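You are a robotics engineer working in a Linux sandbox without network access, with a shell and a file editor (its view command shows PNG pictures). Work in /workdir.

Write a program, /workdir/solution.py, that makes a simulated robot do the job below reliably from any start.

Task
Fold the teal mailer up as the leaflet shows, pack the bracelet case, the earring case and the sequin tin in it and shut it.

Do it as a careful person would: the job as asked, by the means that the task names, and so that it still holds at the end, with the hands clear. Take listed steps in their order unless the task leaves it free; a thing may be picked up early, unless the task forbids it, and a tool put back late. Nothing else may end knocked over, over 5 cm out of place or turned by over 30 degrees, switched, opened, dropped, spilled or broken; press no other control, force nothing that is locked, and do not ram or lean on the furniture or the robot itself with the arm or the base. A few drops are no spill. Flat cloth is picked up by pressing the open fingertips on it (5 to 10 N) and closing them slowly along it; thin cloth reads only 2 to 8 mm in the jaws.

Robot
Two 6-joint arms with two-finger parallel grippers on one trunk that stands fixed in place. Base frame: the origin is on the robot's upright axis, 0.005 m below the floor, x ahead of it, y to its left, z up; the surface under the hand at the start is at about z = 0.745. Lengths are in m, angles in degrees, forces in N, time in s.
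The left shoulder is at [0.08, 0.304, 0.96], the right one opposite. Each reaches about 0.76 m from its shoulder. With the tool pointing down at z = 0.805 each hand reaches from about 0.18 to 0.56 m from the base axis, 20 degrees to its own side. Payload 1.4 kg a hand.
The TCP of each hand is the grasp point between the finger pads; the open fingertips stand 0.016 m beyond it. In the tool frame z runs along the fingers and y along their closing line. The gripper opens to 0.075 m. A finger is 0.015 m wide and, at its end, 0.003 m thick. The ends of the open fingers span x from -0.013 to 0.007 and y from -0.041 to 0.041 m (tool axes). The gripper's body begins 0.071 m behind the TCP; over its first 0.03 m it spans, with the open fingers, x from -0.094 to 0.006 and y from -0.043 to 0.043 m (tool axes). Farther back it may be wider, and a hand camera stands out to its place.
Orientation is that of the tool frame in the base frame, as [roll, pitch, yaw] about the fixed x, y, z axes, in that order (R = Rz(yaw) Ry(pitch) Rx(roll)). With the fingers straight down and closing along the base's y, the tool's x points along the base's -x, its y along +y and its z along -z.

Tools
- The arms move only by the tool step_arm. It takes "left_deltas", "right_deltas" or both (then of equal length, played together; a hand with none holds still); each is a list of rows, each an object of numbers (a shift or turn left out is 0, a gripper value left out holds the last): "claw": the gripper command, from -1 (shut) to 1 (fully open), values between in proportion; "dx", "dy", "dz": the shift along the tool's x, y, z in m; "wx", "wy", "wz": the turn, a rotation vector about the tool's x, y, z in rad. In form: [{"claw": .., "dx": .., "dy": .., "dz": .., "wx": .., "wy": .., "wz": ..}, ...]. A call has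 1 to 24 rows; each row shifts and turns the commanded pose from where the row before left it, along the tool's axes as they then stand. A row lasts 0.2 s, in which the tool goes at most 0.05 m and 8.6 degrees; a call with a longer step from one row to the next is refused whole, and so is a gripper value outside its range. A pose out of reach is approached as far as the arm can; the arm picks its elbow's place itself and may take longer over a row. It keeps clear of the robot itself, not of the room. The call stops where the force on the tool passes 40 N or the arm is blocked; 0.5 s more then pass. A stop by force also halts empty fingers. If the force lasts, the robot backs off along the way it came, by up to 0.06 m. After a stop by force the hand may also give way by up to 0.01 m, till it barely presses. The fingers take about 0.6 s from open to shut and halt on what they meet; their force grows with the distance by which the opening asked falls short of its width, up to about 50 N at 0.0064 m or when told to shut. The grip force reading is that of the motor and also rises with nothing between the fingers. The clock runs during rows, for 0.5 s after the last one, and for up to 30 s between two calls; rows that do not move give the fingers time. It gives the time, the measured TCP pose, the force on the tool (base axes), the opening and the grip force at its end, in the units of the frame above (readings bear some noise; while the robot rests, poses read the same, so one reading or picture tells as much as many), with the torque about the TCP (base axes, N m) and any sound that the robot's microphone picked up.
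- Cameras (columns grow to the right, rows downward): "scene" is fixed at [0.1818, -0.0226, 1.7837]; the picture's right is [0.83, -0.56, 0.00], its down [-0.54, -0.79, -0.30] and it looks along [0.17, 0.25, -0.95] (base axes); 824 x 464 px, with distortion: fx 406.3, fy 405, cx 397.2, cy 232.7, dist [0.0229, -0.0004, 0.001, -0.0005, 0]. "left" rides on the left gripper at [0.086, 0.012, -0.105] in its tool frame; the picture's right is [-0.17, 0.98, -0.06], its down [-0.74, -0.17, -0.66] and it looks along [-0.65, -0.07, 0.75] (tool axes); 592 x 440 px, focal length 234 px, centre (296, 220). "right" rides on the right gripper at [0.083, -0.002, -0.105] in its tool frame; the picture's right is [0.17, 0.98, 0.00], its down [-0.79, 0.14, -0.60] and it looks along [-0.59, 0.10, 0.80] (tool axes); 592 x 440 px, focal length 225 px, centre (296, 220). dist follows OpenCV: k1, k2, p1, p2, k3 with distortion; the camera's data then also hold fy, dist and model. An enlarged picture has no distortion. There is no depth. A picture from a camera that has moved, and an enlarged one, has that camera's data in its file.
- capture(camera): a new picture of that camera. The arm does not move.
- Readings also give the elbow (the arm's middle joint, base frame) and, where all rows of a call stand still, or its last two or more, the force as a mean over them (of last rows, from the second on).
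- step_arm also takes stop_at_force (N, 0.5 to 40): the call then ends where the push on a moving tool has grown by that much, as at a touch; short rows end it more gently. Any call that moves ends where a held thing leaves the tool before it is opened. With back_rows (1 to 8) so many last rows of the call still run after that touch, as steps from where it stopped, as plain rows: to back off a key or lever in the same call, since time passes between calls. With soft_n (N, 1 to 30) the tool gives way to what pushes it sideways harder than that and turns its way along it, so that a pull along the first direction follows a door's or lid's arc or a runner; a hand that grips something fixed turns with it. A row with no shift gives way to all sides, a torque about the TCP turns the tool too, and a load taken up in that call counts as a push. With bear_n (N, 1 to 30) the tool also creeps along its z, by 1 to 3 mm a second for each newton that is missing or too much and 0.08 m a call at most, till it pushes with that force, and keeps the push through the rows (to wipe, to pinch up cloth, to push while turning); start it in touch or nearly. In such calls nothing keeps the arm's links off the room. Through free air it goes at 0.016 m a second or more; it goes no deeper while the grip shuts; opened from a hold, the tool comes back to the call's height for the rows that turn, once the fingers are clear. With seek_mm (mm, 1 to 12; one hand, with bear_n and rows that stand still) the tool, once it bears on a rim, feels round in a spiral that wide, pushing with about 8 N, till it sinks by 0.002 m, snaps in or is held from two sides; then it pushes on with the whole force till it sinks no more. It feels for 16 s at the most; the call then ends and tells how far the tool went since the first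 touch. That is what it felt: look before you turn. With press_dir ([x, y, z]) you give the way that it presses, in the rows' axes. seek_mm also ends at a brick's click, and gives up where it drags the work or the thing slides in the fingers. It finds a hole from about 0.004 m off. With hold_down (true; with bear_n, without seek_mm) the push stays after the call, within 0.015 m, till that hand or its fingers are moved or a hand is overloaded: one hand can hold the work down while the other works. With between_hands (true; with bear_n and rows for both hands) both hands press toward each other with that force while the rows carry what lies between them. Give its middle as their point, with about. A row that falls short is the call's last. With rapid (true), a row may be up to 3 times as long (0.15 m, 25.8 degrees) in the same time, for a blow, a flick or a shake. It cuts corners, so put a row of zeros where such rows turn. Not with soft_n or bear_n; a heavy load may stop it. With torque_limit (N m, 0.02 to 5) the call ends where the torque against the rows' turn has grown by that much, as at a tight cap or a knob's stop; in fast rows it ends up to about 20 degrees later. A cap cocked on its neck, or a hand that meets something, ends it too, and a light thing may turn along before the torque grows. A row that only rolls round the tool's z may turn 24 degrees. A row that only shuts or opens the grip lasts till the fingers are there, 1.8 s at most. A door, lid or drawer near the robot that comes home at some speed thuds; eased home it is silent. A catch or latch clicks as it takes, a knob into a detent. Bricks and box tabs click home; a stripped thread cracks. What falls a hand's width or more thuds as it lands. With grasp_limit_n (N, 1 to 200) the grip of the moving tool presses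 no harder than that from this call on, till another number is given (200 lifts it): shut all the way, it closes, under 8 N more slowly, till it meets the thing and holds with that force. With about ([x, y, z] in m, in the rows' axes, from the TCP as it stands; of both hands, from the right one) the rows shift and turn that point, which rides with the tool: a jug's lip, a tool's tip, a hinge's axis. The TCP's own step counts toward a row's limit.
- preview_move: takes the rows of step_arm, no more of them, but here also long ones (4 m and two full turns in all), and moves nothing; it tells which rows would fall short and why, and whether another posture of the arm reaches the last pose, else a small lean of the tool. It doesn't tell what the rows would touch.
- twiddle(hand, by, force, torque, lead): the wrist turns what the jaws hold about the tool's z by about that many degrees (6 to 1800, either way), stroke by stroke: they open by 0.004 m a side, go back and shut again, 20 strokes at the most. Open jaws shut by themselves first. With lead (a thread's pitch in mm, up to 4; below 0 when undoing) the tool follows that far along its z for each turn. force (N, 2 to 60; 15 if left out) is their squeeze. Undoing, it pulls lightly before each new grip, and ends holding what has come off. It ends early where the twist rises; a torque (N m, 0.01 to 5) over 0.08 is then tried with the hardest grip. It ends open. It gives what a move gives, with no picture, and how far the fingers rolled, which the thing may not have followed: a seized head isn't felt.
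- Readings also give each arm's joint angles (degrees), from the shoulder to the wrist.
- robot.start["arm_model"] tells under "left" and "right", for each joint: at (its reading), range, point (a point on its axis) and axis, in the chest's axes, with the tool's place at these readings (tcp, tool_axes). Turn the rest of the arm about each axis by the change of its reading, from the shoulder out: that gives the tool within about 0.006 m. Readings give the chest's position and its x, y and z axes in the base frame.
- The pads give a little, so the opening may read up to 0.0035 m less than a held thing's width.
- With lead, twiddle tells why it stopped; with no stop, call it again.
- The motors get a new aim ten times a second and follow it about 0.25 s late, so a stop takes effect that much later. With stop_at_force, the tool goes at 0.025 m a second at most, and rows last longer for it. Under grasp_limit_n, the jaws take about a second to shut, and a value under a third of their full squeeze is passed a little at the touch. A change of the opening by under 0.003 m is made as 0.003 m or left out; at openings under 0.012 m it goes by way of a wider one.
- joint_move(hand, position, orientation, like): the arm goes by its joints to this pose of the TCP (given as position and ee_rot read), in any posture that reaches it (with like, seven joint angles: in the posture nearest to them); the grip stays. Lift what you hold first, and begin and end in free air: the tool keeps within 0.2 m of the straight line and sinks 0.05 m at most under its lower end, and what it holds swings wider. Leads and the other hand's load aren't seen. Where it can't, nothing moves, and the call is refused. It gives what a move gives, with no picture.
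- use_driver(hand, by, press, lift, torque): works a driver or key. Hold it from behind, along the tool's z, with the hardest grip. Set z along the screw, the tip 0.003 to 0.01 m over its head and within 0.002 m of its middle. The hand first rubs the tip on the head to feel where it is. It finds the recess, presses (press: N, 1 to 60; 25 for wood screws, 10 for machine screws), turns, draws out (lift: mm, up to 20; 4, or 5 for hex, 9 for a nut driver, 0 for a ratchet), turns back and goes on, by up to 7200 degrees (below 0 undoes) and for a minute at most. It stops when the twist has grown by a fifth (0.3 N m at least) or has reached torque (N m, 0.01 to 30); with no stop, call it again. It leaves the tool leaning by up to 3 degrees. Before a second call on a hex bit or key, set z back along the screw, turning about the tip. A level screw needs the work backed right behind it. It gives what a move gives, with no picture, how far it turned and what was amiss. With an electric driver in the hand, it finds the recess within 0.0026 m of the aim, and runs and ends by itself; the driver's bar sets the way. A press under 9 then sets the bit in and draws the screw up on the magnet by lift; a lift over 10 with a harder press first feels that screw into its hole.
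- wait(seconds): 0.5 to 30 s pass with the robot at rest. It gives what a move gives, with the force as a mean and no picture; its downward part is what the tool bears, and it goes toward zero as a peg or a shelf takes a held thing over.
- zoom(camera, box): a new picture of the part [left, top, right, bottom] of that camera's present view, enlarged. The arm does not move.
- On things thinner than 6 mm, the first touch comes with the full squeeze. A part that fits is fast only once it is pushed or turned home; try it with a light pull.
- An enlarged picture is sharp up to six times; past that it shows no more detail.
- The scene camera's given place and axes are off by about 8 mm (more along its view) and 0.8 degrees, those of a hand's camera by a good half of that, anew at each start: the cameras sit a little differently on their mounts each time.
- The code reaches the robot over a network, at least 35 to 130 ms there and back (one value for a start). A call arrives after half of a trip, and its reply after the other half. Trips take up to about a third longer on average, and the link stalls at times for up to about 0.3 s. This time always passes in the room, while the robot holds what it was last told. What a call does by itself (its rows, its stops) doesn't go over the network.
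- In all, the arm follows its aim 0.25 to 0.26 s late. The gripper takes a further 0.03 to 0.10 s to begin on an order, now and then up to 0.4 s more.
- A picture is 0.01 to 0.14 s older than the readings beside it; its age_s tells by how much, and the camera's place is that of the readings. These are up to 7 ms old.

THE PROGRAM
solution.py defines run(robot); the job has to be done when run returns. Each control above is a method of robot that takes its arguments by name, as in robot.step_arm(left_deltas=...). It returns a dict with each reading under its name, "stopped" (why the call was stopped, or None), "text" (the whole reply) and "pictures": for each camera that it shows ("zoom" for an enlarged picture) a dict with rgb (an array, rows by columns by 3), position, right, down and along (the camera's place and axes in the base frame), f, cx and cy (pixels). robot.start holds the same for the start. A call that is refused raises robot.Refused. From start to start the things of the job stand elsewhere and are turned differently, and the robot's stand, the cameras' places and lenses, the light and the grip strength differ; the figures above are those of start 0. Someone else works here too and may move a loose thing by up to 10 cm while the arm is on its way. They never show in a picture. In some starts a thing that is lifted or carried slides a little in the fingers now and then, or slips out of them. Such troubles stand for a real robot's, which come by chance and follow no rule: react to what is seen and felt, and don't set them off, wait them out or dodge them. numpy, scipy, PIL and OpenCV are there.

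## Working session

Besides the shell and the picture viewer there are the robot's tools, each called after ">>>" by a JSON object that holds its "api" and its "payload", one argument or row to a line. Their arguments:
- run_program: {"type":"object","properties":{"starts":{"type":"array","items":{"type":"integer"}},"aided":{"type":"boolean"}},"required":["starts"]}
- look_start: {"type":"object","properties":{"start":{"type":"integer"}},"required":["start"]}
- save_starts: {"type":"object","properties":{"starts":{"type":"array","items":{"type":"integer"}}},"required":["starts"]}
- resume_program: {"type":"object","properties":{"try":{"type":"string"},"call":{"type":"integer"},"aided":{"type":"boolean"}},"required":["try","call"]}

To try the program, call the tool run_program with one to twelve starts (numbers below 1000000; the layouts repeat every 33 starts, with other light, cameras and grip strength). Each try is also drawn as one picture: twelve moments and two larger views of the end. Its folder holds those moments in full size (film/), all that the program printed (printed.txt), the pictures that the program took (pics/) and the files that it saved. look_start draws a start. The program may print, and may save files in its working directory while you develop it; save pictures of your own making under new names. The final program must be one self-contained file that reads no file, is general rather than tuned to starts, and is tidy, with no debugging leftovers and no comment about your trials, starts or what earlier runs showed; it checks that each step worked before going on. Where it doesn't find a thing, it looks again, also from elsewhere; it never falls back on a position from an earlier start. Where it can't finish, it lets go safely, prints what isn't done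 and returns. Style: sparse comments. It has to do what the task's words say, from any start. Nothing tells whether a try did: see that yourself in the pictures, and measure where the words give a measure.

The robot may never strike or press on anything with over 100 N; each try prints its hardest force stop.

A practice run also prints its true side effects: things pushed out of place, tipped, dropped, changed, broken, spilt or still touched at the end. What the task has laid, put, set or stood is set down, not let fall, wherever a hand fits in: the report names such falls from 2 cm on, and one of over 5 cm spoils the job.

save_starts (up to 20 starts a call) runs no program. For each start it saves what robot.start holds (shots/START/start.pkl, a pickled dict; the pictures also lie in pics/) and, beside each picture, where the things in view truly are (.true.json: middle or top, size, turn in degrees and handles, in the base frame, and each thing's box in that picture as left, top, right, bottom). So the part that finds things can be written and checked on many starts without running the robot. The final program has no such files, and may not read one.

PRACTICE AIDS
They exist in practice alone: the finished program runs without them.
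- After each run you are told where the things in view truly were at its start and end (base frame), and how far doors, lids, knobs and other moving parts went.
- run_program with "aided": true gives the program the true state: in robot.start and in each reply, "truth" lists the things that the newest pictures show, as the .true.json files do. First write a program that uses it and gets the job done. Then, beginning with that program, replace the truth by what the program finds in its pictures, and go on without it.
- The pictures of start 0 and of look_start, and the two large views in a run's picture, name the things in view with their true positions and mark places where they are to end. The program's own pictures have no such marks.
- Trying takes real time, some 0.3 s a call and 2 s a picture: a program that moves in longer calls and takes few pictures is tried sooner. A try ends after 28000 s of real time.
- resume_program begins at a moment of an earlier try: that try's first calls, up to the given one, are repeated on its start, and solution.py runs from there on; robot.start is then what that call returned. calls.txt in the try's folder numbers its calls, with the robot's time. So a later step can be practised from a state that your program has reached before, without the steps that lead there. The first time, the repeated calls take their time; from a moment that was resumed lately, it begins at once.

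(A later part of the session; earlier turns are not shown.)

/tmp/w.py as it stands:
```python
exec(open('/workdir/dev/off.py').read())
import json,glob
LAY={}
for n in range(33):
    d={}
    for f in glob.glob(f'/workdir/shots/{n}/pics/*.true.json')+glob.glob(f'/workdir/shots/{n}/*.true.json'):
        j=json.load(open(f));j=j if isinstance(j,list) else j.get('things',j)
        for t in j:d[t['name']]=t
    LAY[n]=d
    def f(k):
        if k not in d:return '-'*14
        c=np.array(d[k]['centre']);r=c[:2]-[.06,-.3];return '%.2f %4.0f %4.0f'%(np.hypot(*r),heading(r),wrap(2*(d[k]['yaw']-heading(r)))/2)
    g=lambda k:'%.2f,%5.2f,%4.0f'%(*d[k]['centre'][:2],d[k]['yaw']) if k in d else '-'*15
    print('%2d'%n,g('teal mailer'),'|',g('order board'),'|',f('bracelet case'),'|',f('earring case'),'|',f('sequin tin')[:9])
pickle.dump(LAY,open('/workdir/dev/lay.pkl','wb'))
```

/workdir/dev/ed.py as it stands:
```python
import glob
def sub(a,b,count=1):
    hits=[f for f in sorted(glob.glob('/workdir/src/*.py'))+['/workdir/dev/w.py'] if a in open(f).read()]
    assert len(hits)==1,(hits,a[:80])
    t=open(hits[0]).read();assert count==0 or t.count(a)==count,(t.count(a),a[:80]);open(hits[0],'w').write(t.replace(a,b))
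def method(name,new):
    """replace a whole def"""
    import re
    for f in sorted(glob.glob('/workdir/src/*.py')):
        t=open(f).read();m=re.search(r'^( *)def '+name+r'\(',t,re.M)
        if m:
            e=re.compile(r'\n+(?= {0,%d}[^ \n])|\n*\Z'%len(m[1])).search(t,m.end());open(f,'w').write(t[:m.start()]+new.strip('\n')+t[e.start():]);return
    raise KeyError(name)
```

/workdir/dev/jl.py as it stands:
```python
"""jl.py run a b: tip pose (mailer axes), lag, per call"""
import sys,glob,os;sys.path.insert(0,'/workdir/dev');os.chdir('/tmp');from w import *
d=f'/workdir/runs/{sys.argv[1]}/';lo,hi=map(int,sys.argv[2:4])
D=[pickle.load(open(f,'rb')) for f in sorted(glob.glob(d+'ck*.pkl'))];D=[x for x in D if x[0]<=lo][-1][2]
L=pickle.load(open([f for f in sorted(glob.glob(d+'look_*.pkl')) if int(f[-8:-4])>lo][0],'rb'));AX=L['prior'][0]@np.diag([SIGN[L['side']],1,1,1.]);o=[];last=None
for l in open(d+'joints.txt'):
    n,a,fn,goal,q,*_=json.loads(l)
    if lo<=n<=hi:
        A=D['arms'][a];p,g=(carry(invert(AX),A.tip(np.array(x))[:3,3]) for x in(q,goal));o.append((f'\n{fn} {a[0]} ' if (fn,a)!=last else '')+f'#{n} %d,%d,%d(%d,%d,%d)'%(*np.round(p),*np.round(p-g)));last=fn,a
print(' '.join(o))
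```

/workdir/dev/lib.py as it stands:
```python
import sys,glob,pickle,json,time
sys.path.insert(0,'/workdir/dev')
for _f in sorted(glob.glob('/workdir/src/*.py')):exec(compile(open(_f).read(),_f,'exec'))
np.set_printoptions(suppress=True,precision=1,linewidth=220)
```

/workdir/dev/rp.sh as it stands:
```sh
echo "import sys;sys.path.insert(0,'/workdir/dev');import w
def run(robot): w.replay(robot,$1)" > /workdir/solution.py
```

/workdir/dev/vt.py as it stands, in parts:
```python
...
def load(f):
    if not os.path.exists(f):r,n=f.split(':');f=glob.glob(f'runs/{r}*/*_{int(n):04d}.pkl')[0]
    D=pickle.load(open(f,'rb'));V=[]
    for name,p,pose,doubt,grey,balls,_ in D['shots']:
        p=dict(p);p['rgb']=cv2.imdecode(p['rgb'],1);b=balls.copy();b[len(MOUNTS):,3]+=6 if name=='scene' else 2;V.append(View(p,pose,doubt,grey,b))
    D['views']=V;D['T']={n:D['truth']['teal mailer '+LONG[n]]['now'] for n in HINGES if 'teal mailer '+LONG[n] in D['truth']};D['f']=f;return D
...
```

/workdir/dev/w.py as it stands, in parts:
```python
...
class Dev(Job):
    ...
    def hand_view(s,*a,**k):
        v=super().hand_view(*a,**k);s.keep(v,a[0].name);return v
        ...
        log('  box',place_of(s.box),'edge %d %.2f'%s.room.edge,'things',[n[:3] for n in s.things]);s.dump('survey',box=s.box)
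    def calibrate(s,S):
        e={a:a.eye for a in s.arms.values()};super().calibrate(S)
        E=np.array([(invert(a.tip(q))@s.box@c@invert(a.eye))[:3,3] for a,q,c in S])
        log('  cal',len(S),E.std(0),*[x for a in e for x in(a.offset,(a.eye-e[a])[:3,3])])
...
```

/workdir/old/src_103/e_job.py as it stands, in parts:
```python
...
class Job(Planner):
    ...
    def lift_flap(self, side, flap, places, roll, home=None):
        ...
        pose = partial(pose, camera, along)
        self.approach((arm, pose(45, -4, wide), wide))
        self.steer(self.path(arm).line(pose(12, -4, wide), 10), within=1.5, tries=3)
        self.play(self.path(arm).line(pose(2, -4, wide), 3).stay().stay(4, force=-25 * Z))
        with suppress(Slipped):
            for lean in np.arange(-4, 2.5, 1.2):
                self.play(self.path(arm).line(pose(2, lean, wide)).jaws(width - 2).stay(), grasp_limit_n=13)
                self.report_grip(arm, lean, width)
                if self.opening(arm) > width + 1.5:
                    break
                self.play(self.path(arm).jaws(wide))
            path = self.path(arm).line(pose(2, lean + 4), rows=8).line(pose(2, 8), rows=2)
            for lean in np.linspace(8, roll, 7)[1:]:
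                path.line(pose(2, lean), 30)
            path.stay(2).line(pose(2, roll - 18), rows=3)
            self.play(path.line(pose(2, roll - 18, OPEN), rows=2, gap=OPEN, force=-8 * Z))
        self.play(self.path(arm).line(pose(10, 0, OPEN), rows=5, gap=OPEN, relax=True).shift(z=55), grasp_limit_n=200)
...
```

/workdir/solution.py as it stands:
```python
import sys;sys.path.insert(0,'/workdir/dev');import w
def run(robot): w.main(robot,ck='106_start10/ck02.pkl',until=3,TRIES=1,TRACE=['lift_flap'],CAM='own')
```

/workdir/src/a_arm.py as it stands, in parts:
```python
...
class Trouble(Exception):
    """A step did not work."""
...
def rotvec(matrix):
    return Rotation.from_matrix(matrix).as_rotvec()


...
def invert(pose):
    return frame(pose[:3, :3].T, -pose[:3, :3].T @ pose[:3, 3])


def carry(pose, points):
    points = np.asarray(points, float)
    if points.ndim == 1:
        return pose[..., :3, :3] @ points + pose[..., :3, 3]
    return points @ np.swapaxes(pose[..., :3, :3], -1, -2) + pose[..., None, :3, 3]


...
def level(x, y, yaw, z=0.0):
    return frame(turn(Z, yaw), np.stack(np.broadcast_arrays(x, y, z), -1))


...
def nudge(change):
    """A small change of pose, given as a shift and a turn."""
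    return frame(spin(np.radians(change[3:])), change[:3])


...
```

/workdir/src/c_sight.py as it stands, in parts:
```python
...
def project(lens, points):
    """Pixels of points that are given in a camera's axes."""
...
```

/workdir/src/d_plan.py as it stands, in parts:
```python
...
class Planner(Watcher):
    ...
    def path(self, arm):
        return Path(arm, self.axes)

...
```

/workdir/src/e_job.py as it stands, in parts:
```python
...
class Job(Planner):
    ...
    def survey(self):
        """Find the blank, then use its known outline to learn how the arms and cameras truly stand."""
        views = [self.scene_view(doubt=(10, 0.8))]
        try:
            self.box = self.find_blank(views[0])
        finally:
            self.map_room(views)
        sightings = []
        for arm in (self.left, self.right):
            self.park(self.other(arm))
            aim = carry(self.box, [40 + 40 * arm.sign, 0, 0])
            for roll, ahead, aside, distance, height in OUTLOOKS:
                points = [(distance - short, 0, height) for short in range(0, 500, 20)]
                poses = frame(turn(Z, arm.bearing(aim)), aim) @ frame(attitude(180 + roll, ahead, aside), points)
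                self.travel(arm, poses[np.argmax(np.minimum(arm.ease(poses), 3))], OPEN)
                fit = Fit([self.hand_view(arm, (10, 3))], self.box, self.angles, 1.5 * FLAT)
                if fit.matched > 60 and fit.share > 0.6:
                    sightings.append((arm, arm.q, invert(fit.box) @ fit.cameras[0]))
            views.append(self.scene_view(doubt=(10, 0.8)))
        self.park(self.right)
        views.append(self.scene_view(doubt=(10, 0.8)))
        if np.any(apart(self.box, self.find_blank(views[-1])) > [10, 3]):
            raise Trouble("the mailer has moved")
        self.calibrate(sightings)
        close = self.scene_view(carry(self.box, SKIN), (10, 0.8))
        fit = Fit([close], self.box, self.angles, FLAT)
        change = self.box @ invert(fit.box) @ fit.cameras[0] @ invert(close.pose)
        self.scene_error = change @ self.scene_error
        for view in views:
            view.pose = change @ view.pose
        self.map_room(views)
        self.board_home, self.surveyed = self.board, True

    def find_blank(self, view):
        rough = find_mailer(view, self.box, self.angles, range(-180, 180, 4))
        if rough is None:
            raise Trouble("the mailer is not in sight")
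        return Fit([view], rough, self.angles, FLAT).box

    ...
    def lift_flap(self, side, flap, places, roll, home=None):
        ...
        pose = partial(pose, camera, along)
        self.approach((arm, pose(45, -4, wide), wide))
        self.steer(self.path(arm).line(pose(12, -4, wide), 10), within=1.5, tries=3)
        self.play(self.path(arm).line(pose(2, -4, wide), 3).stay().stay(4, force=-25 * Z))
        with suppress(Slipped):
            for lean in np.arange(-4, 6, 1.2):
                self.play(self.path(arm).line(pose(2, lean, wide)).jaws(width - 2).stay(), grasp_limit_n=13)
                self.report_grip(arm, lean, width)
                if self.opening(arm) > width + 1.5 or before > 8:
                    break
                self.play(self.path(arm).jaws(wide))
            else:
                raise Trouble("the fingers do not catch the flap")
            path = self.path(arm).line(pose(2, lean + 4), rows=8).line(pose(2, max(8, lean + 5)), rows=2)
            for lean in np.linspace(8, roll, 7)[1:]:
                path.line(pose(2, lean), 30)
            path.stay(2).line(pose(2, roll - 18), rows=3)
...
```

>>> {"api": "resume_program", "payload": {
  "try": "106_start10",
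  "call": 40,
  "aided": true
}}

```text
start 10: the program ran to its end; ended at 79 s after 12 calls; force stops 1, the hardest at 40 N; side effects: none; picture: runs/107_start10/film.png
truly, at the start (base frame, m): teal mailer middle [0.418, 0.217, 0.735], turned -80.0 degrees; bracelet case middle [0.507, -0.218, 0.751], turned 131.0 degrees; teal mailer inside top [0.422, 0.217, 0.737], turned -80.0 degrees; earring case middle [0.461, -0.131, 0.751], turned 104.0 degrees; sequin tin middle [0.406, -0.085, 0.751], turned 108.0 degrees; teal mailer front wall middle [0.327, 0.201, 0.735], turned to 0.0 degrees (shut 90.0, open 0.0); teal mailer right front ear middle [0.349, 0.08, 0.735], turned to -0.0 degrees (shut 90.0, open 0.0); teal mailer left front ear middle [0.307, 0.322, 0.735], turned to -0.0 degrees (shut 90.0, open 0.0); teal mailer right outer wall middle [0.44, 0.089, 0.735], turned to 0.0 degrees (shut 90.0, open 0.0); teal mailer left outer wall middle [0.396, 0.345, 0.735], turned to 0.0 degrees (shut 90.0, open 0.0); teal mailer right wall top middle [0.446, 0.054, 0.735], turned to 0.0 degrees (shut 90.0, open 0.0); teal mailer left wall top middle [0.39, 0.379, 0.735], turned to 0.0 degrees (shut 90.0, open 0.0); teal mailer right inner wall middle [0.452, 0.021, 0.735], turned to 0.0 degrees (shut 90.0, open 0.0); teal mailer back wall middle [0.51, 0.233, 0.735], turned to -0.0 degrees (shut 90.0, open 0.0); teal mailer right back ear middle [0.529, 0.112, 0.735], turned to 0.0 degrees (shut 90.0, open 0.0); teal mailer left inner wall middle [0.384, 0.413, 0.735], turned to 0.0 degrees (shut 90.0, open 0.0)
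truly, at the end (base frame, m): teal mailer middle [0.451, 0.241, 0.735], turned -85.0 degrees; bracelet case middle [0.507, -0.218, 0.751], turned 131.0 degrees; teal mailer inside top [0.455, 0.242, 0.737], turned -85.0 degrees; earring case middle [0.461, -0.131, 0.751], turned 104.0 degrees; sequin tin middle [0.406, -0.085, 0.751], turned 108.0 degrees; teal mailer front wall middle [0.359, 0.233, 0.735], turned to 0.0 degrees (shut 90.0, open 0.0); teal mailer right front ear middle [0.371, 0.111, 0.735], turned to -0.0 degrees (shut 90.0, open 0.0); teal mailer right outer wall middle [0.463, 0.112, 0.735], turned to -0.0 degrees (shut 90.0, open 0.0); teal mailer left front ear middle [0.349, 0.355, 0.735], turned to 0.0 degrees (shut 90.0, open 0.0); teal mailer right wall top middle [0.467, 0.077, 0.735], turned to 0.0 degrees (shut 90.0, open 0.0); teal mailer left outer wall middle [0.439, 0.371, 0.735], turned to -0.0 degrees (shut 90.0, open 0.0); teal mailer right inner wall middle [0.47, 0.043, 0.735], turned to 0.0 degrees (shut 90.0, open 0.0); teal mailer back wall middle [0.544, 0.25, 0.735], turned to 0.0 degrees (shut 90.0, open 0.0); teal mailer right back ear middle [0.554, 0.128, 0.735], turned to 0.0 degrees (shut 90.0, open 0.0); teal mailer left wall top middle [0.436, 0.406, 0.735], turned to 0.2 degrees (shut 90.0, open 0.0); teal mailer left back ear middle [0.531, 0.372, 0.735], turned to 0.0 degrees (shut 90.0, open 0.0)
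truly, parts that move: teal mailer front wall turns from 90 (shut) to 0 (open) degrees: 0 at the start, 0 to 0 on the way, 0 at the end; teal mailer right front ear turns from 90 (shut) to 0 (open) degrees: -0 at the start, -0 to -0 on the way, -0 at the end; teal mailer left front ear turns from 90 (shut) to 0 (open) degrees: -0 at the start, -0 to -0 on the way, 0 at the end; teal mailer right outer wall turns from 90 (shut) to 0 (open) degrees: 0 at the start, 0 to 0 on the way, -0 at the end; teal mailer left outer wall turns from 90 (shut) to 0 (open) degrees: 0 at the start, 0 to 0 on the way, -0 at the end; teal mailer right wall top turns from 90 (shut) to 0 (open) degrees: 0 at the start, 0 to 0 on the way, 0 at the end; teal mailer left wall top turns from 90 (shut) to 0 (open) degrees: 0 at the start, 0 to 0.2 on the way, 0.2 at the end; teal mailer right inner wall turns from 90 (shut) to 0 (open) degrees: 0 at the start, 0 to 0 on the way, 0 at the end
```

```bash
cd /workdir && cut -c1-150 runs/107_start10/log.txt; tail -2 runs/107_start10/joints.txt
```

```text
[2] start the front wall #40 t=0 real=0
  station 11 r l,90,35,38
  #43 451,241,735 y-85 |523,0.97 e-0,-2,0 Lfe-4
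    ~45 lift_flap l [ 34 -95  11] lag [-1 -1  1] g75 F [ 0 -1  8] 451,241,735 y-85
    ~47 lift_flap l [ 35 -95  11] lag [ 0 -1  1] g75 F [ 0 -2  7] 451,241,735 y-85
    ~49 lift_flap l [ 35 -95  11] lag [ 0 -1  1] g75 F [-3 -1 10] 451,241,735 y-85
  #50 !! stopped in row 9 (left hand): the force on the tool passed its limit at 40 N (the readings are from after the stop); the commanded pose is no
FAIL Trouble('stopped in row 9 (left hand): the force on the tool passed its limit at 40 N (the readings are from after the stop); the commanded pose 
STOPPED at 2 start the front wall
[46, "left", "lift_flap", [12.48, 27.25, 130.44, 19.14, 92.61, 107.4], [12.4, 27.0, 130.3, 19.8, 92.5, 107.0], [-0.78, 1.0, 1.0, -1.0, 0.08, -1.0], [0.0, 0.0, 0.0, -0.01, 0.2, 0.11, -0.69, -0.07, -0.16], [0.0, 0.0, 0.0, 0.0, 0.0, 0.0], [-1.8, -0.3, 7.4]]
[48, "left", "lift_flap", [12.48, 27.25, 130.44, 19.14, 92.61, 107.4], [12.6, 27.0, 130.3, 19.8, 92.6, 107.3], [-0.08, 1.0, 1.0, -1.0, 0.97, 1.0], [0.0, 0.0, 0.0, 0.05, 0.4, 0.22, -1.22, 0.01, 0.16], [0.0, 0.0, 0.0, 0.0, 0.0, 0.0], [-0.8, 2.7, 9.5]]
```

```bash
cd /workdir && head -12 runs/106_start10/log.txt | cut -c1-150; cat dev/vt.py; cat > /tmp/t4.py <<'E'
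exec(open('/workdir/dev/vt.py').read().split("if __name__")[0])
import w
r=sys.argv[1]
D=load(sorted(glob.glob(f'/workdir/runs/{r}/survey*.pkl'))[-1]);n,T,S=pickle.load(open(f'/workdir/runs/{r}/ck01.pkl','rb'))
J=Job.__new__(Job);J.__dict__=S;ims=[]
b0=J.find_blank(D['views'][0])
for v,sh in zip(D['views'],D['shots']):
    if sh[0]=='scene':continue
    a=J.arms[sh[0]];q=sh[6][sh[0]=='right'][0];f=Fit([v],b0,J.angles,1.5*FLAT);e=invert(a.tip(q))@J.box@invert(f.box)@f.cameras[0]@invert(a.eye)
    print(sh[0],f.matched,'%.2f'%f.share,e[:3,3],np.degrees(rotvec(e[:3,:3])))
    im=v.picture['rgb'][...,::-1].copy()
    for x,y in project(v.picture,carry(invert(f.cameras[0])@f.box,EDGE[EDGE_NEIGHBOUR<0])):cv2.circle(im,(int(x),int(y)),1,(0,0,255),-1)
    ims.append(cv2.resize(im,None,fx=.55,fy=.55,interpolation=cv2.INTER_AREA))
cv2.imwrite('/workdir/dev/a.png',np.vstack([np.hstack(ims[:5]),np.hstack(ims[5:])]))
E
cd /tmp; python3 /tmp/t4.py 106_start10
```

```text
[0] find the mailer #2 t=2 real=0
  cal 10 [2.4 1.3 3.8] [-0.  -2.   0.4  0.6 -1.4  0.2] [ 0.5 -5.5  1.3] [ 0.8 -0.2 -0.5 -0.2  3.2 -0.5] [2.5 0.3 2.4]
  box err [ 0.8 -2.6 -2.8] 0.16 [0.734, 0.737]
  box [418.8 214.4 -80.1] edge 298 0.06 things ['seq', 'ear', 'bra']
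[1] free the blank #30 t=46 real=42
  #33 418,217,735 y-80 |427,0.98 e0,-3,-0
  #38 451,241,735 y-85 |434,0.98 e1,-2,0
  thing sequin tin [-2.2  1.1  0.4]
  thing earring case [ 1.7  0.4 -0.5]
  thing bracelet case [ 2.3  0.7 -1.7]
[2] start the front wall #40 t=64 real=61
  station 11 r l,90,35,38
exec(open('/workdir/dev/lib.py').read())
import os;os.makedirs('/tmp/vt',exist_ok=True);os.chdir('/tmp/vt');from w import LONG,SHORT;os.chdir('/workdir')
SH={n:SHORT[LONG[n]] for n in HINGES}
def load(f):
    if not os.path.exists(f):r,n=f.split(':');f=glob.glob(f'runs/{r}*/*_{int(n):04d}.pkl')[0]
    D=pickle.load(open(f,'rb'));V=[]
    for name,p,pose,doubt,grey,balls,_ in D['shots']:
        p=dict(p);p['rgb']=cv2.imdecode(p['rgb'],1);b=balls.copy();b[len(MOUNTS):,3]+=6 if name=='scene' else 2;V.append(View(p,pose,doubt,grey,b))
    D['views']=V;D['T']={n:D['truth']['teal mailer '+LONG[n]]['now'] for n in HINGES if 'teal mailer '+LONG[n] in D['truth']};D['f']=f;return D
def errs(D,fit,thr=3.5):
    return f'{fit.matched},{fit.share:.2f} '+' '.join(f"{SH[n]}{t:.0f}{fit.angles[n]-t:+.0f}({fit.doubt[3+HINGES.index(n)]:.1f})" for n,t in D['T'].items() if abs(fit.angles[n]-t)>thr)
def draw(D,fit,out='dev/a.png',H=600):
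    ims=[]
    for v,c in zip(D['views'],fit.cameras):
        k=H/v.rgb.shape[0];im=np.float32(v.picture['rgb']);im=255*(im/255)**.7;im[...,0]+=25*v.hidden;im=cv2.resize(np.uint8(im.clip(0,255))[...,::-1],None,fx=k,fy=k,interpolation=cv2.INTER_CUBIC)
        for A,col in((fit.angles|D['T'],(0,255,255)),(fit.angles,(0,0,255))):
            P=invert(c)@fit.box@fold(A);own=P[EDGE_PANEL];pts=each(own,EDGE)+own[:,:3,3];vis=cast(P,np.zeros(3),unit(pts))>length(pts)-6
            for x,y in project(v.picture,pts[vis&(pts[:,2]>30)]):cv2.circle(im,(int((x+.5)*k),int((y+.5)*k)),1,col,-1)
        ims.append(im[:,int(im.shape[1]*.15):int(im.shape[1]*.85)] if im.shape[1]>1.5*H else im)
    cv2.imwrite(out,np.hstack(ims))
def refit(D):
    box,ang,doubt=D['prior'];return Fit(D['views'],box,ang,np.hypot(doubt,DRIFT))
if __name__=='__main__':
    D=load(sys.argv[1]);f=refit(D);print(errs(D,f));draw(D,f)
left 197 0.99 [ 2.3  2.4 -2.2] [0.9 0.2 0.4]
left 217 0.98 [ 6.6  3.3 -2.4] [0.4 0.3 0.2]
left 258 0.93 [-1.6  2.5 -1.2] [ 0.3 -0.   0. ]
left 208 0.95 [ 4.3  0.8 -0.5] [0.1 0.2 0.3]
left 228 0.96 [ 0.4 -0.5 -1.8] [-0.  -0.6  0.3]
right 222 0.94 [-0.4  0.1 -1.1] [ 0.  -0.1  0.2]
right 198 0.93 [ 1.  -0.3 -0.7] [0.1 0.2 0. ]
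right 165 0.90 [-0.4  1.  -0. ] [ 0.  -0.  -0.1]
right 316 0.98 [-0.6  1.2  0.6] [ 0.1  0.2 -0.2]
right 293 0.99 [ 1.5 -0.8 -0. ] [-0.1 -0.   0.2]
```

```bash
cd /tmp && sed -i 's/^b0=J.find_blank.*/B=J.box;J.box=level(*HOME,TABLE);b0=J.find_blank(D["views"][0]);J.box=B/' /tmp/t4.py && python3 /tmp/t4.py 106_start10 | head -5; cat > /tmp/t5.py <<'E'
exec(open('/workdir/dev/vt.py').read().split("if __name__")[0])
import w
for r in sys.argv[1:]:
    D=load(sorted(glob.glob(f'/workdir/runs/{r}/survey*.pkl'))[-1]);n,T,S=pickle.load(open(f'/workdir/runs/{r}/ck00.pkl','rb'))
    J=Job.__new__(Job);J.__dict__=S;J.box=J.find_blank(D['views'][0]);e={a:a.eye for a in J.arms.values()}
    SI=[(J.arms[sh[0]],sh[6][sh[0]=='right'][0],v) for v,sh in zip(D['views'],D['shots']) if sh[0]!='scene']
    t=time.time();J.calibrate(SI);S=J.sight(SI);E=np.array([(invert(a.tip(q))@J.box@c@invert(a.eye))[:3,3] for a,q,c in S])
    print(r,len(S),E.std(0),*[x for a in e for x in(a.offset,(a.eye-e[a])[:3,3])],J.box[:3,3]-np.array(D['truth']['teal mailer']['centre'])*1e3,'%.0fs'%(time.time()-t))
E
cd /workdir; cat > /tmp/e.py <<'E'
import sys;sys.path.insert(0,'dev')
from ed import *
sub('''                fit = Fit([self.hand_view(arm, (10, 3))], self.box, self.angles, 1.5 * FLAT)
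                if fit.matched > 60 and fit.share > 0.6:
                    sightings.append((arm, arm.q, invert(fit.box) @ fit.cameras[0]))
''','''                shots.append((arm, arm.q, self.hand_view(arm, (10, 3))))
''')
sub("        sightings = []\n","        shots = []\n")
sub("        self.calibrate(sightings)\n","        self.calibrate(shots)\n")
method('calibrate','''
    def sight(self, shots):
        """Each hand camera's pose in the blank's axes, from those of its views that show the blank well."""
        sightings = []
        for arm, q, view in shots:
            view.pose = arm.tip(q) @ arm.eye
            fit = Fit([view], self.box, self.angles, 1.5 * FLAT)
            if fit.matched > 60 and fit.share > 0.7:
                sightings.append((arm, q, invert(fit.box) @ fit.cameras[0]))
        if min(sum(arm is seer for seer, _, _ in sightings) for arm in self.arms.values()) < 3:
            raise Trouble("the hand cameras do not see the mailer well enough")
        return sightings

    def calibrate(self, shots):
        """Fit each joint's offset, each hand camera's seat and the blank's pose to the hands' views."""
        box, eyes = self.box, {arm: arm.eye for arm in self.arms.values()}
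        doubt = np.r_[25, 25, 12, 3, ([0.85] * 4 + [2.3] * 2 + [3] * 3 + [0.3] * 3) * 2]

        def misfit(state, sightings):
            self.box = box @ level(*state[:2], state[3], state[2])
            for (arm, eye), own in zip(eyes.items(), state[4:].reshape(2, 12)):
                arm.offset, arm.eye = own[:6].copy(), eye @ nudge(own[6:])
            errors = [invert(arm.tip(q)) @ self.box @ camera @ invert(arm.eye) for arm, q, camera in sightings]
            return np.concatenate([np.r_[error[:3, 3] / 0.7, np.degrees(rotvec(error[:3, :3])) / 0.2]
                                   for error in errors] + [state / doubt])

        for _ in range(3):
            errors = partial(misfit, sightings=self.sight(shots))
            errors(least_squares(errors, 0 * doubt, x_scale=doubt, loss="soft_l1").x)
''')
sub("super().calibrate(S)\n","super().calibrate(S);S=s.sight(S)\n")
E
python3 /tmp/e.py; cd /tmp; python3 /tmp/t5.py 106_start{10,4,5,6,7,8} 103_start{0,1,2,3}
```

```text
left 183 0.92 [ 0.3 -2.7  1.1] [-0.2 -0.1 -0.4]
left 122 0.62 [-8.5  1.1 16.1] [-1.2  1.5 -0.8]
left 258 0.93 [-1.5  2.4 -1. ] [ 0.2 -0.1  0. ]
left 208 0.95 [4.3 0.6 0. ] [0.1 0.1 0.3]
left 229 0.95 [ 0.5 -0.4 -1.7] [ 0.  -0.6  0.3]
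106_start10 10 [0.9 0.8 0.4] [ 0.  -0.6 -0.1  0.1 -1.1  0.1] [ 2.9 -3.6 -8.6] [ 0.8 -0.4 -0.5  0.1  3.2 -0.4] [2.4 0.5 1.7] [ 0.3 -3.1 -0.5] 8s
106_start4 9 [0.7 0.7 0.6] [-1.7 -0.6  0.4  2.1 -0.6  1. ] [ 5.5  1.8 -9.3] [ 2.  -0.2 -0.3 -1.9  2.   0.2] [-4.7  4.3  4.1] [-14.   10.4   0.3] 10s
106_start5 10 [0.4 0.9 0.8] [-1.9 -0.6  0.8  3.  -0.5  1.3] [ 3.7 -0.6 -4.3] [ 1.5 -1.7  1.8 -1.7  0.1 -0. ] [ 0.2 -4.6 -2.3] [-9.7  9.2  0.9] 10s
106_start6 9 [0.4 1.  0.6] [-0.5 -0.5  1.9  0.9 -2.7 -0.1] [ 0.4 -0.3 -2. ] [-0.7 -0.5  1.6  2.3 -0.6  1.1] [10.5 -2.6 -8.9] [-13.3  -2.4  -2.7] 10s
106_start7 10 [0.5 0.8 0.7] [ 0.7 -1.   0.3  0.3  0.  -1.5] [ 2.8 -5.7 -3.5] [ 0.4 -0.   0.   2.1  3.3 -2.2] [-4.6  2.6  7.9] [-3.1 -3.2  1.1] 9s
106_start8 10 [0.9 0.8 0.6] [-1.4 -1.   0.2  4.   1.   2.1] [ 5.4 -6.6 -9.4] [ 0.9 -0.6  0.4  0.4 -1.  -1.4] [-5.8  1.3  1.9] [-18.3   7.4   4.3] 11s
103_start0 10 [0.6 0.5 0.7] [-0.2 -1.1  0.3 -0.1  1.4 -2.9] [ 0.2 -1.9  4. ] [ 1.6  0.1 -1.4 -1.7  1.1 -0.7] [ 1.1 -0.5 -0.8] [0.5 5.4 1.5] 9s
103_start1 10 [0.8 0.7 0.6] [-1.4 -0.5  0.2  0.3 -0.6 -2.1] [-6.  -0.8  4.5] [ 0.7 -0.8  0.2 -2.3 -0.4  0.8] [-1.6 -2.6  2.6] [ 1.7  5.6 -0.4] 8s
103_start2 10 [0.4 0.9 0.7] [-0.9  0.  -0.7  4.9  0.4 -1.2] [-1.  -2.5 -0.2] [ 1.  -0.4  0.8  0.5  0.6  1.6] [1.9 3.2 2.3] [-11.2   7.7  -1.6] 10s
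103_start3 10 [0.6 0.6 0.5] [-1.7 -0.8  0.   0.6 -1.   3. ] [ 1.1 -1.3 -4.7] [ 1.9 -0.2 -0.6 -2.   2.8 -0.4] [-0.6 -4.1  2.9] [0.  6.8 1.9] 9s
```

```bash
cd /workdir && cat > /tmp/e.py <<'E'
import sys;sys.path.insert(0,'dev')
from ed import *
sub(" > width + 1.5 or before > 8:"," > width + 1.5:")
E
python3 /tmp/e.py; cat > dev/st.sh <<'E'
# st.sh run step [step2]: log of these steps; X = regex of fields to drop
sed -n "/^\[$2\]/,/^\[$((${3:-$2}+1))\]/p" /workdir/runs/$1/log.txt | grep -v probe | sed -E "s/ [LR][tw]=-?[01]\b//g; s/ [LR]i=2[0-9]//g; s/,7[0-9][0-9] y/ y/; s/ (${X:-zz})[=+-]+[0-9]+//g; s/^ +//" | cut -c1-${W:-170} | head -${N:-40}
E
X='[LR][bf]e|L|Lt|Li|T' N=32 bash dev/st.sh 106_start8 12;  X='[LR][bf]e|L|Lt|Li|T' N=40 bash dev/st.sh 106_start5 12
```

```text
[12] lock the right wall #427 t=793 real=1026
station 46>7 L403,195,-53
#430 384,189 y-83 B=80 F=84 |468,0.96 e2,-2,0
#437 419,186 y-56 B=80 F=86 |528,0.97 e1,-4,-0
station 2 r 32
#443 419,186 y-56 F=86 |844,0.95 e-0,-2,-0 Rt-6 Ri+8
#469 421,184 y-56 F=89 Ri=16 Ro=43 |693,0.94 e3,-2,-0
#485 421,184 y-56 B=81 F=89 Ro=31 Rt=32 |591,0.93 e3,-2,-0 Rt+22 Ri-21
#505 415,196 y-58 B=80 F=85 Ri=14 Ro=60 Rt=22 |728,0.85 e1,-3,-0 Rt-27
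station 4 r 32
#510 415,196 y-58 F=85 Ri=14 Ro=46 Rt=18 |899,0.89 e1,-3,-0 Ro+15 Rt-23
#518 415,195 y-58 B=80 F=89 Ri=15 Ro=49 Rt=19 |632,0.89 e3,-3,0 Ro+11 Rt-20
#537 410,222 y-60 B=79 F=86 Ri=11 Ro=59 Rt=22 |716,0.87 e0,-3,-0 Rt-29
station 7 r 32
#542 410,222 y-60 F=86 Ri=10 Ro=45 Rt=16 |923,0.92 e1,-4,-0 Ro+14 Rt-23
#549 410,220 y-60 B=79 F=89 Ri=10 Ro=45 Rt=16 |647,0.88 e2,-3,-0 Ro+13 Rt-23
#569 367,272 y-63 B=78 F=86 Ri=18 Ro=14 Rt=38 |608,0.91 e1,-2,-0 Rt+4 Ri-4
station 400>9 L398,134,-52
#572 367,272 y-63 B=78 F=86 |490,0.95 e1,-3,-0
#579 410,129 y-55 B=79 F=86 |505,0.95 e0,-3,0
station 3 r 20
#586 410,129 y-55 F=86 Ri=18 Ro=14 Rt=38 |858,0.95 e0,-2,0 Rt+6
#611 411,128 y-55 F=89 Ri=10 Ro=40 Rt=28 |707,0.95 e4,-3,-0 Rt+13 Ri-14
#627 411,129 y-55 B=80 F=89 Ri=14 Ro=29 Rt=38 |649,0.94 e2,-4,0 Rt+14 Ri-12
#647 404,142 y-65 B=78 F=84 Ri=14 Ro=46 Rt=37 |711,0.90 e1,-4,-1 Ro+4 Rt-24 Ri+15
station 45>8 L406,148,-54
#651 404,142 y-65 B=78 F=84 |508,0.95 e2,-4,-1
#659 420,141 y-57 B=78 F=86 |533,0.95 e1,-5,0
station 4 r 20
#666 420,141 y-57 F=86 Ri=14 Ro=40 Rt=37 |918,0.96 e3,-5,0 Ro+6 Rt-23 Ri+17
#673 420,140 y-57 B=78 F=89 Ri=14 Ro=40 Rt=37 |616,0.93 e3,-4,0 Ro+4 Rt-22 Ri+18
#693 416,125 y-55 B=83 F=86 Ri=72 Ro=52 Rt=41 |727,0.97 e1,-4,0 Rt+10 Ri-11
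[12] lock the right wall #389 t=776 real=995
station 499>5 L417,112,-80
#392 446,174 y-99 B=76 F=84 |498,0.96 e1,-1,-1
#400 428,106 y-81 B=76 F=89 |514,0.95 e3,-2,-1
station 0 r 20
#406 428,106 y-81 F=89 |784,0.93 e-0,-0,-0 Rt-5
#432 426,104 y-81 F=90 Ro=42 |679,0.94 e-1,1,-0
#448 426,105 y-81 B=79 F=90 Ri=17 Ro=40 Rt=46 |626,0.93 e-1,3,-0 Rt+11 Ri-8
#463 !! heard: click, click
#467 425,118 y-80 B=84 F=89 Ri=69 Ro=52 Rt=46 |729,0.95 e1,1,-0 Rt-4
station 1 r 32
#472 425,118 y-80 F=89 Ri=69 Ro=52 Rt=46 |890,0.92 e-3,0,-0 Rt-4 Ri+4
#480 426,119 y-80 B=84 F=90 Ri=69 Ro=51 Rt=46 |604,0.90 e-2,1,-0 Rt-4 Ri+4
#499 437,159 y-83 B=84 F=89 Ri=69 Ro=52 Rt=46 |729,0.89 e-0,2,0
station 3 r 32
#504 437,159 y-83 F=89 Ri=69 Ro=52 Rt=46 |864,0.92 e-3,1,-0 Rt-5 Ri+4
#512 440,160 y-83 B=83 F=89 Ri=69 Ro=51 Rt=46 |568,0.85 e-2,2,-0 Rt-4 Ri+4
#532 449,197 y-86 B=83 F=89 Ri=69 Ro=52 Rt=46 |725,0.89 e-1,2,0 Rt-4 Ri+4
station 484>7 L423,99,-84
#535 449,197 y-86 B=83 F=89 Ri=69 |535,0.96 e0,-2,0 Ri+4
#543 441,92 y-85 B=82 F=89 Ri=69 |466,0.94 e1,-0,0 Ri+5
station 2 r 20
#549 441,92 y-85 F=89 Ri=69 Ro=51 Rt=46 |945,0.93 e-2,-0,0 Rt-5 Ri+5
#557 441,92 y-84 B=82 F=90 Ri=69 Ro=51 Rt=46 |665,0.92 e-4,-0,-0 Rt-4 Ri+5
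#576 462,155 y-88 B=84 F=90 Ri=106 Ro=90 Rt=73 |672,0.86 e-0,2,-0
[13] lock the left wall #576 t=1140 real=1631
```

```bash
cd /workdir && python3 dev/jl.py 106_start5 449 465;  bash dev/rp.sh "'106_start5',455,464,'zoom right',4"
```

```text
lock_side r #449 155,-26,62(1,-1,1) #450 137,-18,55(0,0,2) #451 126,-17,63(1,1,0) #452 109,-17,67(2,1,1) #453 91,-18,66(0,0,1) #454 76,-18,62(1,0,2) #455 94,-15,43(-1,3,20) 
lock_side l #456 -53,-70,105(1,-2,0) 
travel l #457 -461,-49,236(0,-1,2) 
lock_side r #458 97,-20,46(2,-2,-2) #459 98,-21,47(2,-3,-1) #460 89,-19,39(-7,-1,-8) #461 85,-17,38(-11,1,-10) #462 79,-17,37(-16,1,-10) #463 79,-17,38(-16,1,-9) #464 81,-20,92(2,-4,-3)
```

>>> {"api": "resume_program", "payload": {
  "try": "106_start5",
  "call": 455,
  "aided": true
}}

```text
start 5: the program ran to its end; ended at 931 s after 69 calls; force stops 0; side effects: none; picture: runs/108_start5/film.png
truly, at the start (base frame, m): teal mailer middle [0.438, 0.118, 0.737], turned -114.0 degrees; bracelet case middle [0.47, -0.264, 0.753], turned 171.0 degrees; teal mailer inside top [0.442, 0.116, 0.739], turned -114.0 degrees; earring case middle [0.352, -0.247, 0.753], turned -33.0 degrees; sequin tin middle [0.288, -0.221, 0.753], turned 109.0 degrees; order board middle [0.381, -0.24, 0.74], turned -98.0 degrees; teal mailer right front ear middle [0.304, 0.044, 0.737], turned to -0.0 degrees (shut 90.0, open 0.0); teal mailer right inner wall middle [0.356, -0.064, 0.737], turned to 0.0 degrees (shut 90.0, open 0.0); teal mailer front wall middle [0.353, 0.156, 0.737], turned to 0.0 degrees (shut 90.0, open 0.0); teal mailer right outer wall middle [0.384, -0.001, 0.737], turned to 0.0 degrees (shut 90.0, open 0.0); teal mailer right wall top middle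 [0.37, -0.032, 0.737], turned to 0.0 degrees (shut 90.0, open 0.0); teal mailer right back ear middle [0.471, -0.032, 0.737], turned to 0.0 degrees (shut 90.0, open 0.0); teal mailer left front ear middle [0.405, 0.267, 0.737], turned to -0.0 degrees (shut 90.0, open 0.0); teal mailer back wall middle [0.523, 0.079, 0.737], turned to -0.0 degrees (shut 90.0, open 0.0); teal mailer right lid wing middle [0.561, -0.059, 0.737], turned to 0.0 degrees (shut 90.0, open 0.0); teal mailer left outer wall middle [0.492, 0.236, 0.737], turned to 0.0 degrees (shut 90.0, open 0.0)
truly, at the end (base frame, m): teal mailer middle [0.424, 0.117, 0.737], turned -81.0 degrees; bracelet case middle [0.47, -0.264, 0.753], turned 171.0 degrees; teal mailer inside top [0.428, 0.117, 0.739], turned -81.0 degrees; earring case middle [0.352, -0.247, 0.753], turned -33.0 degrees; sequin tin middle [0.288, -0.221, 0.753], turned 109.0 degrees; teal mailer right inner wall middle [0.442, 0.012, 0.8], turned to 69.7 degrees (shut 90.0, open 0.0); teal mailer right front ear middle [0.406, 0.016, 0.768], turned to 86.2 degrees (shut 90.0, open 0.0); teal mailer right wall top middle [0.447, -0.018, 0.79], turned to 46.0 degrees (shut 90.0, open 0.0); teal mailer right outer wall middle [0.443, 0.0, 0.762], turned to 51.8 degrees (shut 90.0, open 0.0); teal mailer right back ear middle [0.477, 0.026, 0.77], turned to 83.8 degrees (shut 90.0, open 0.0); teal mailer right lid wing middle [0.526, 0.022, 0.858], turned to 0.1 degrees (shut 90.0, open 0.0); teal mailer front wall middle [0.363, 0.106, 0.768], turned to 88.9 degrees (shut 90.0, open 0.0); teal mailer lid middle [0.507, 0.131, 0.857], turned to -10.2 degrees (shut 90.0, open 0.0); teal mailer back wall middle [0.488, 0.127, 0.769],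 turned to 84.3 degrees (shut 90.0, open 0.0); teal mailer tuck flap middle [0.522, 0.133, 0.943], turned to 18.6 degrees (shut 90.0, open 0.0); teal mailer left front ear middle [0.373, 0.208, 0.768], turned to 81.7 degrees (shut 90.0, open 0.0)
truly, parts that move: teal mailer right front ear turns from 90 (shut) to 0 (open) degrees: -0 at the start, -37.6 to 152.1 on the way, 86.2 at the end; teal mailer right inner wall turns from 90 (shut) to 0 (open) degrees: 0 at the start, -0.1 to 122.5 on the way, 69.7 at the end; teal mailer front wall turns from 90 (shut) to 0 (open) degrees: 0 at the start, 0 to 151.3 on the way, 88.9 at the end; teal mailer right outer wall turns from 90 (shut) to 0 (open) degrees: 0 at the start, -0.1 to 90.4 on the way, 51.8 at the end; teal mailer right wall top turns from 90 (shut) to 0 (open) degrees: 0 at the start, -0.4 to 89.1 on the way, 46 at the end; teal mailer right back ear turns from 90 (shut) to 0 (open) degrees: 0 at the start, -60 to 157.4 on the way, 83.8 at the end; teal mailer left front ear turns from 90 (shut) to 0 (open) degrees: -0 at the start, -37.6 to 156.2 on the way, 81.7 at the end; teal mailer back wall turns from 90 (shut) to 0 (open) degrees: -0 at the start, -0.2 to 155.7 on the way, 84.3 at the end
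```

```bash
cd /workdir && sed -E 's/ (L[a-z]*|T|Rw)=-?[0-9]+//g' runs/108_start5/log.txt | cut -c1-110; cat dev/mont.py; ls runs/108_start5/pics | grep png | tail -22 | tr '\n' ' '
```

```text
456 427,107,737 y-81 F=90 Rbe=90 Rfe=90 Ri=122 Ro=90 Rt=55
456 427,107,737 y-81 B=82 F=90 Rbe=90 Rfe=90 Ri=122 Ro=90 Rt=58
456 427,107,738 y-81 B=82 F=90 Rbe=90 Rfe=90 Ri=121 Ro=90 Rt=58
457 427,107,738 y-81 B=82 F=90 Rbe=90 Rfe=90 Ri=121 Ro=90 Rt=59
457 427,107,738 y-81 B=82 F=90 Rbe=90 Rfe=90 Ri=120 Ro=90 Rt=59
457 428,107,738 y-81 B=82 F=90 Rbe=90 Rfe=90 Ri=120 Ro=90 Rt=59
457 428,107,738 y-81 B=82 F=90 Rbe=90 Rfe=90 Ri=120 Ro=90 Rt=59
457 428,107,738 y-81 B=82 F=90 Rbe=90 Rfe=90 Ri=120 Ro=90 Rt=59
457 428,107,738 y-81 B=82 F=90 Rbe=90 Rfe=90 Ri=120 Ro=90 Rt=59
458 423,103,737 y-80 B=82 F=90 Rbe=90 Rfe=90 Ri=107 Ro=90 Rt=65
458 421,101,741 y-81 t2 B=82 F=90 Rbe=90 Rfe=90 Ri=107 Ro=90 Rt=65
459 418,102,742 y-81 t2 B=83 F=90 Rbe=90 Rfe=90 Ri=113 Ro=90 Rt=66
460 423,111,737 y-81 B=83 F=90 Rbe=90 Rfe=90 Ri=111 Ro=90 Rt=69
460 423,111,737 y-81 B=83 F=90 Rbe=90 Rfe=90 Ri=111 Ro=90 Rt=69
461 425,116,737 y-81 B=83 F=90 Rbe=90 Rfe=90 Ri=106 Ro=90 Rt=74
461 425,116,737 y-81 B=83 F=90 Rbe=90 Rfe=90 Ri=106 Ro=90 Rt=74
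  #504 !! heard: click, click
462 425,121,737 y-81 B=84 F=90 Rbe=90 Rfe=90 Ri=100 Ro=90 Rt=80
462 425,121,737 y-81 B=84 F=90 Rbe=90 Rfe=90 Ri=100 Ro=90 Rt=80
463 425,124,737 y-82 B=84 F=90 Rbe=90 Rfe=90 Ri=99 Ro=90 Rt=81
463 425,124,737 y-82 B=84 F=90 Rbe=90 Rfe=90 Ri=99 Ro=90 Rt=81
464 427,127,737 y-81 B=84 F=90 Rbe=89 Rfe=89 Ri=87 Ro=87 Rt=57
464 425,120,737 y-81 B=84 F=90 Rbe=89 Rfe=89 Ri=83 Ro=86 Rt=56
464 424,117,737 y-81 B=84 F=89 Rbe=84 Rfe=86 Ri=70 Ro=52 Rt=46
import sys
from PIL import Image, ImageDraw
def mont(files,out,cols=3,w=None):
    ims=[Image.open(f).convert('RGB') for f in files]
    if w: ims=[i.resize((w,int(i.size[1]*w/i.size[0]))) for i in ims]
    W=max(i.size[0] for i in ims);H=max(i.size[1] for i in ims)
    M=Image.new('RGB',(W*cols,H*((len(ims)+cols-1)//cols)))
    for k,i in enumerate(ims):
        ImageDraw.Draw(i).text((3,3),files[k].split('/')[-1],fill='yellow')
        M.paste(i,(W*(k%cols),H*(k//cols)))
    M.save(out);print(M.size)
if __name__=='__main__':
    mont(sys.argv[4:],sys.argv[1],int(sys.argv[2]),int(sys.argv[3]) or None)
544_zoom.png 545_right.png 547_zoom.png 548_right.png 550_zoom.png 551_right.png 553_zoom.png 554_right.png 556_zoom.png 557_right.png 559_zoom.png 560_right.png 563_zoom.png 564_right.png 566_zoom.png 567_right.png 569_zoom.png 570_right.png 572_zoom.png 573_right.png 575_zoom.png 576_right.png 
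```

```bash
cd /workdir/runs/108_start5/pics && python3 /workdir/dev/mont.py /workdir/dev/a.png 3 480 545_right.png 560_right.png 567_right.png 570_right.png 573_right.png 566_zoom.png
```

```text
(1440, 712)
```

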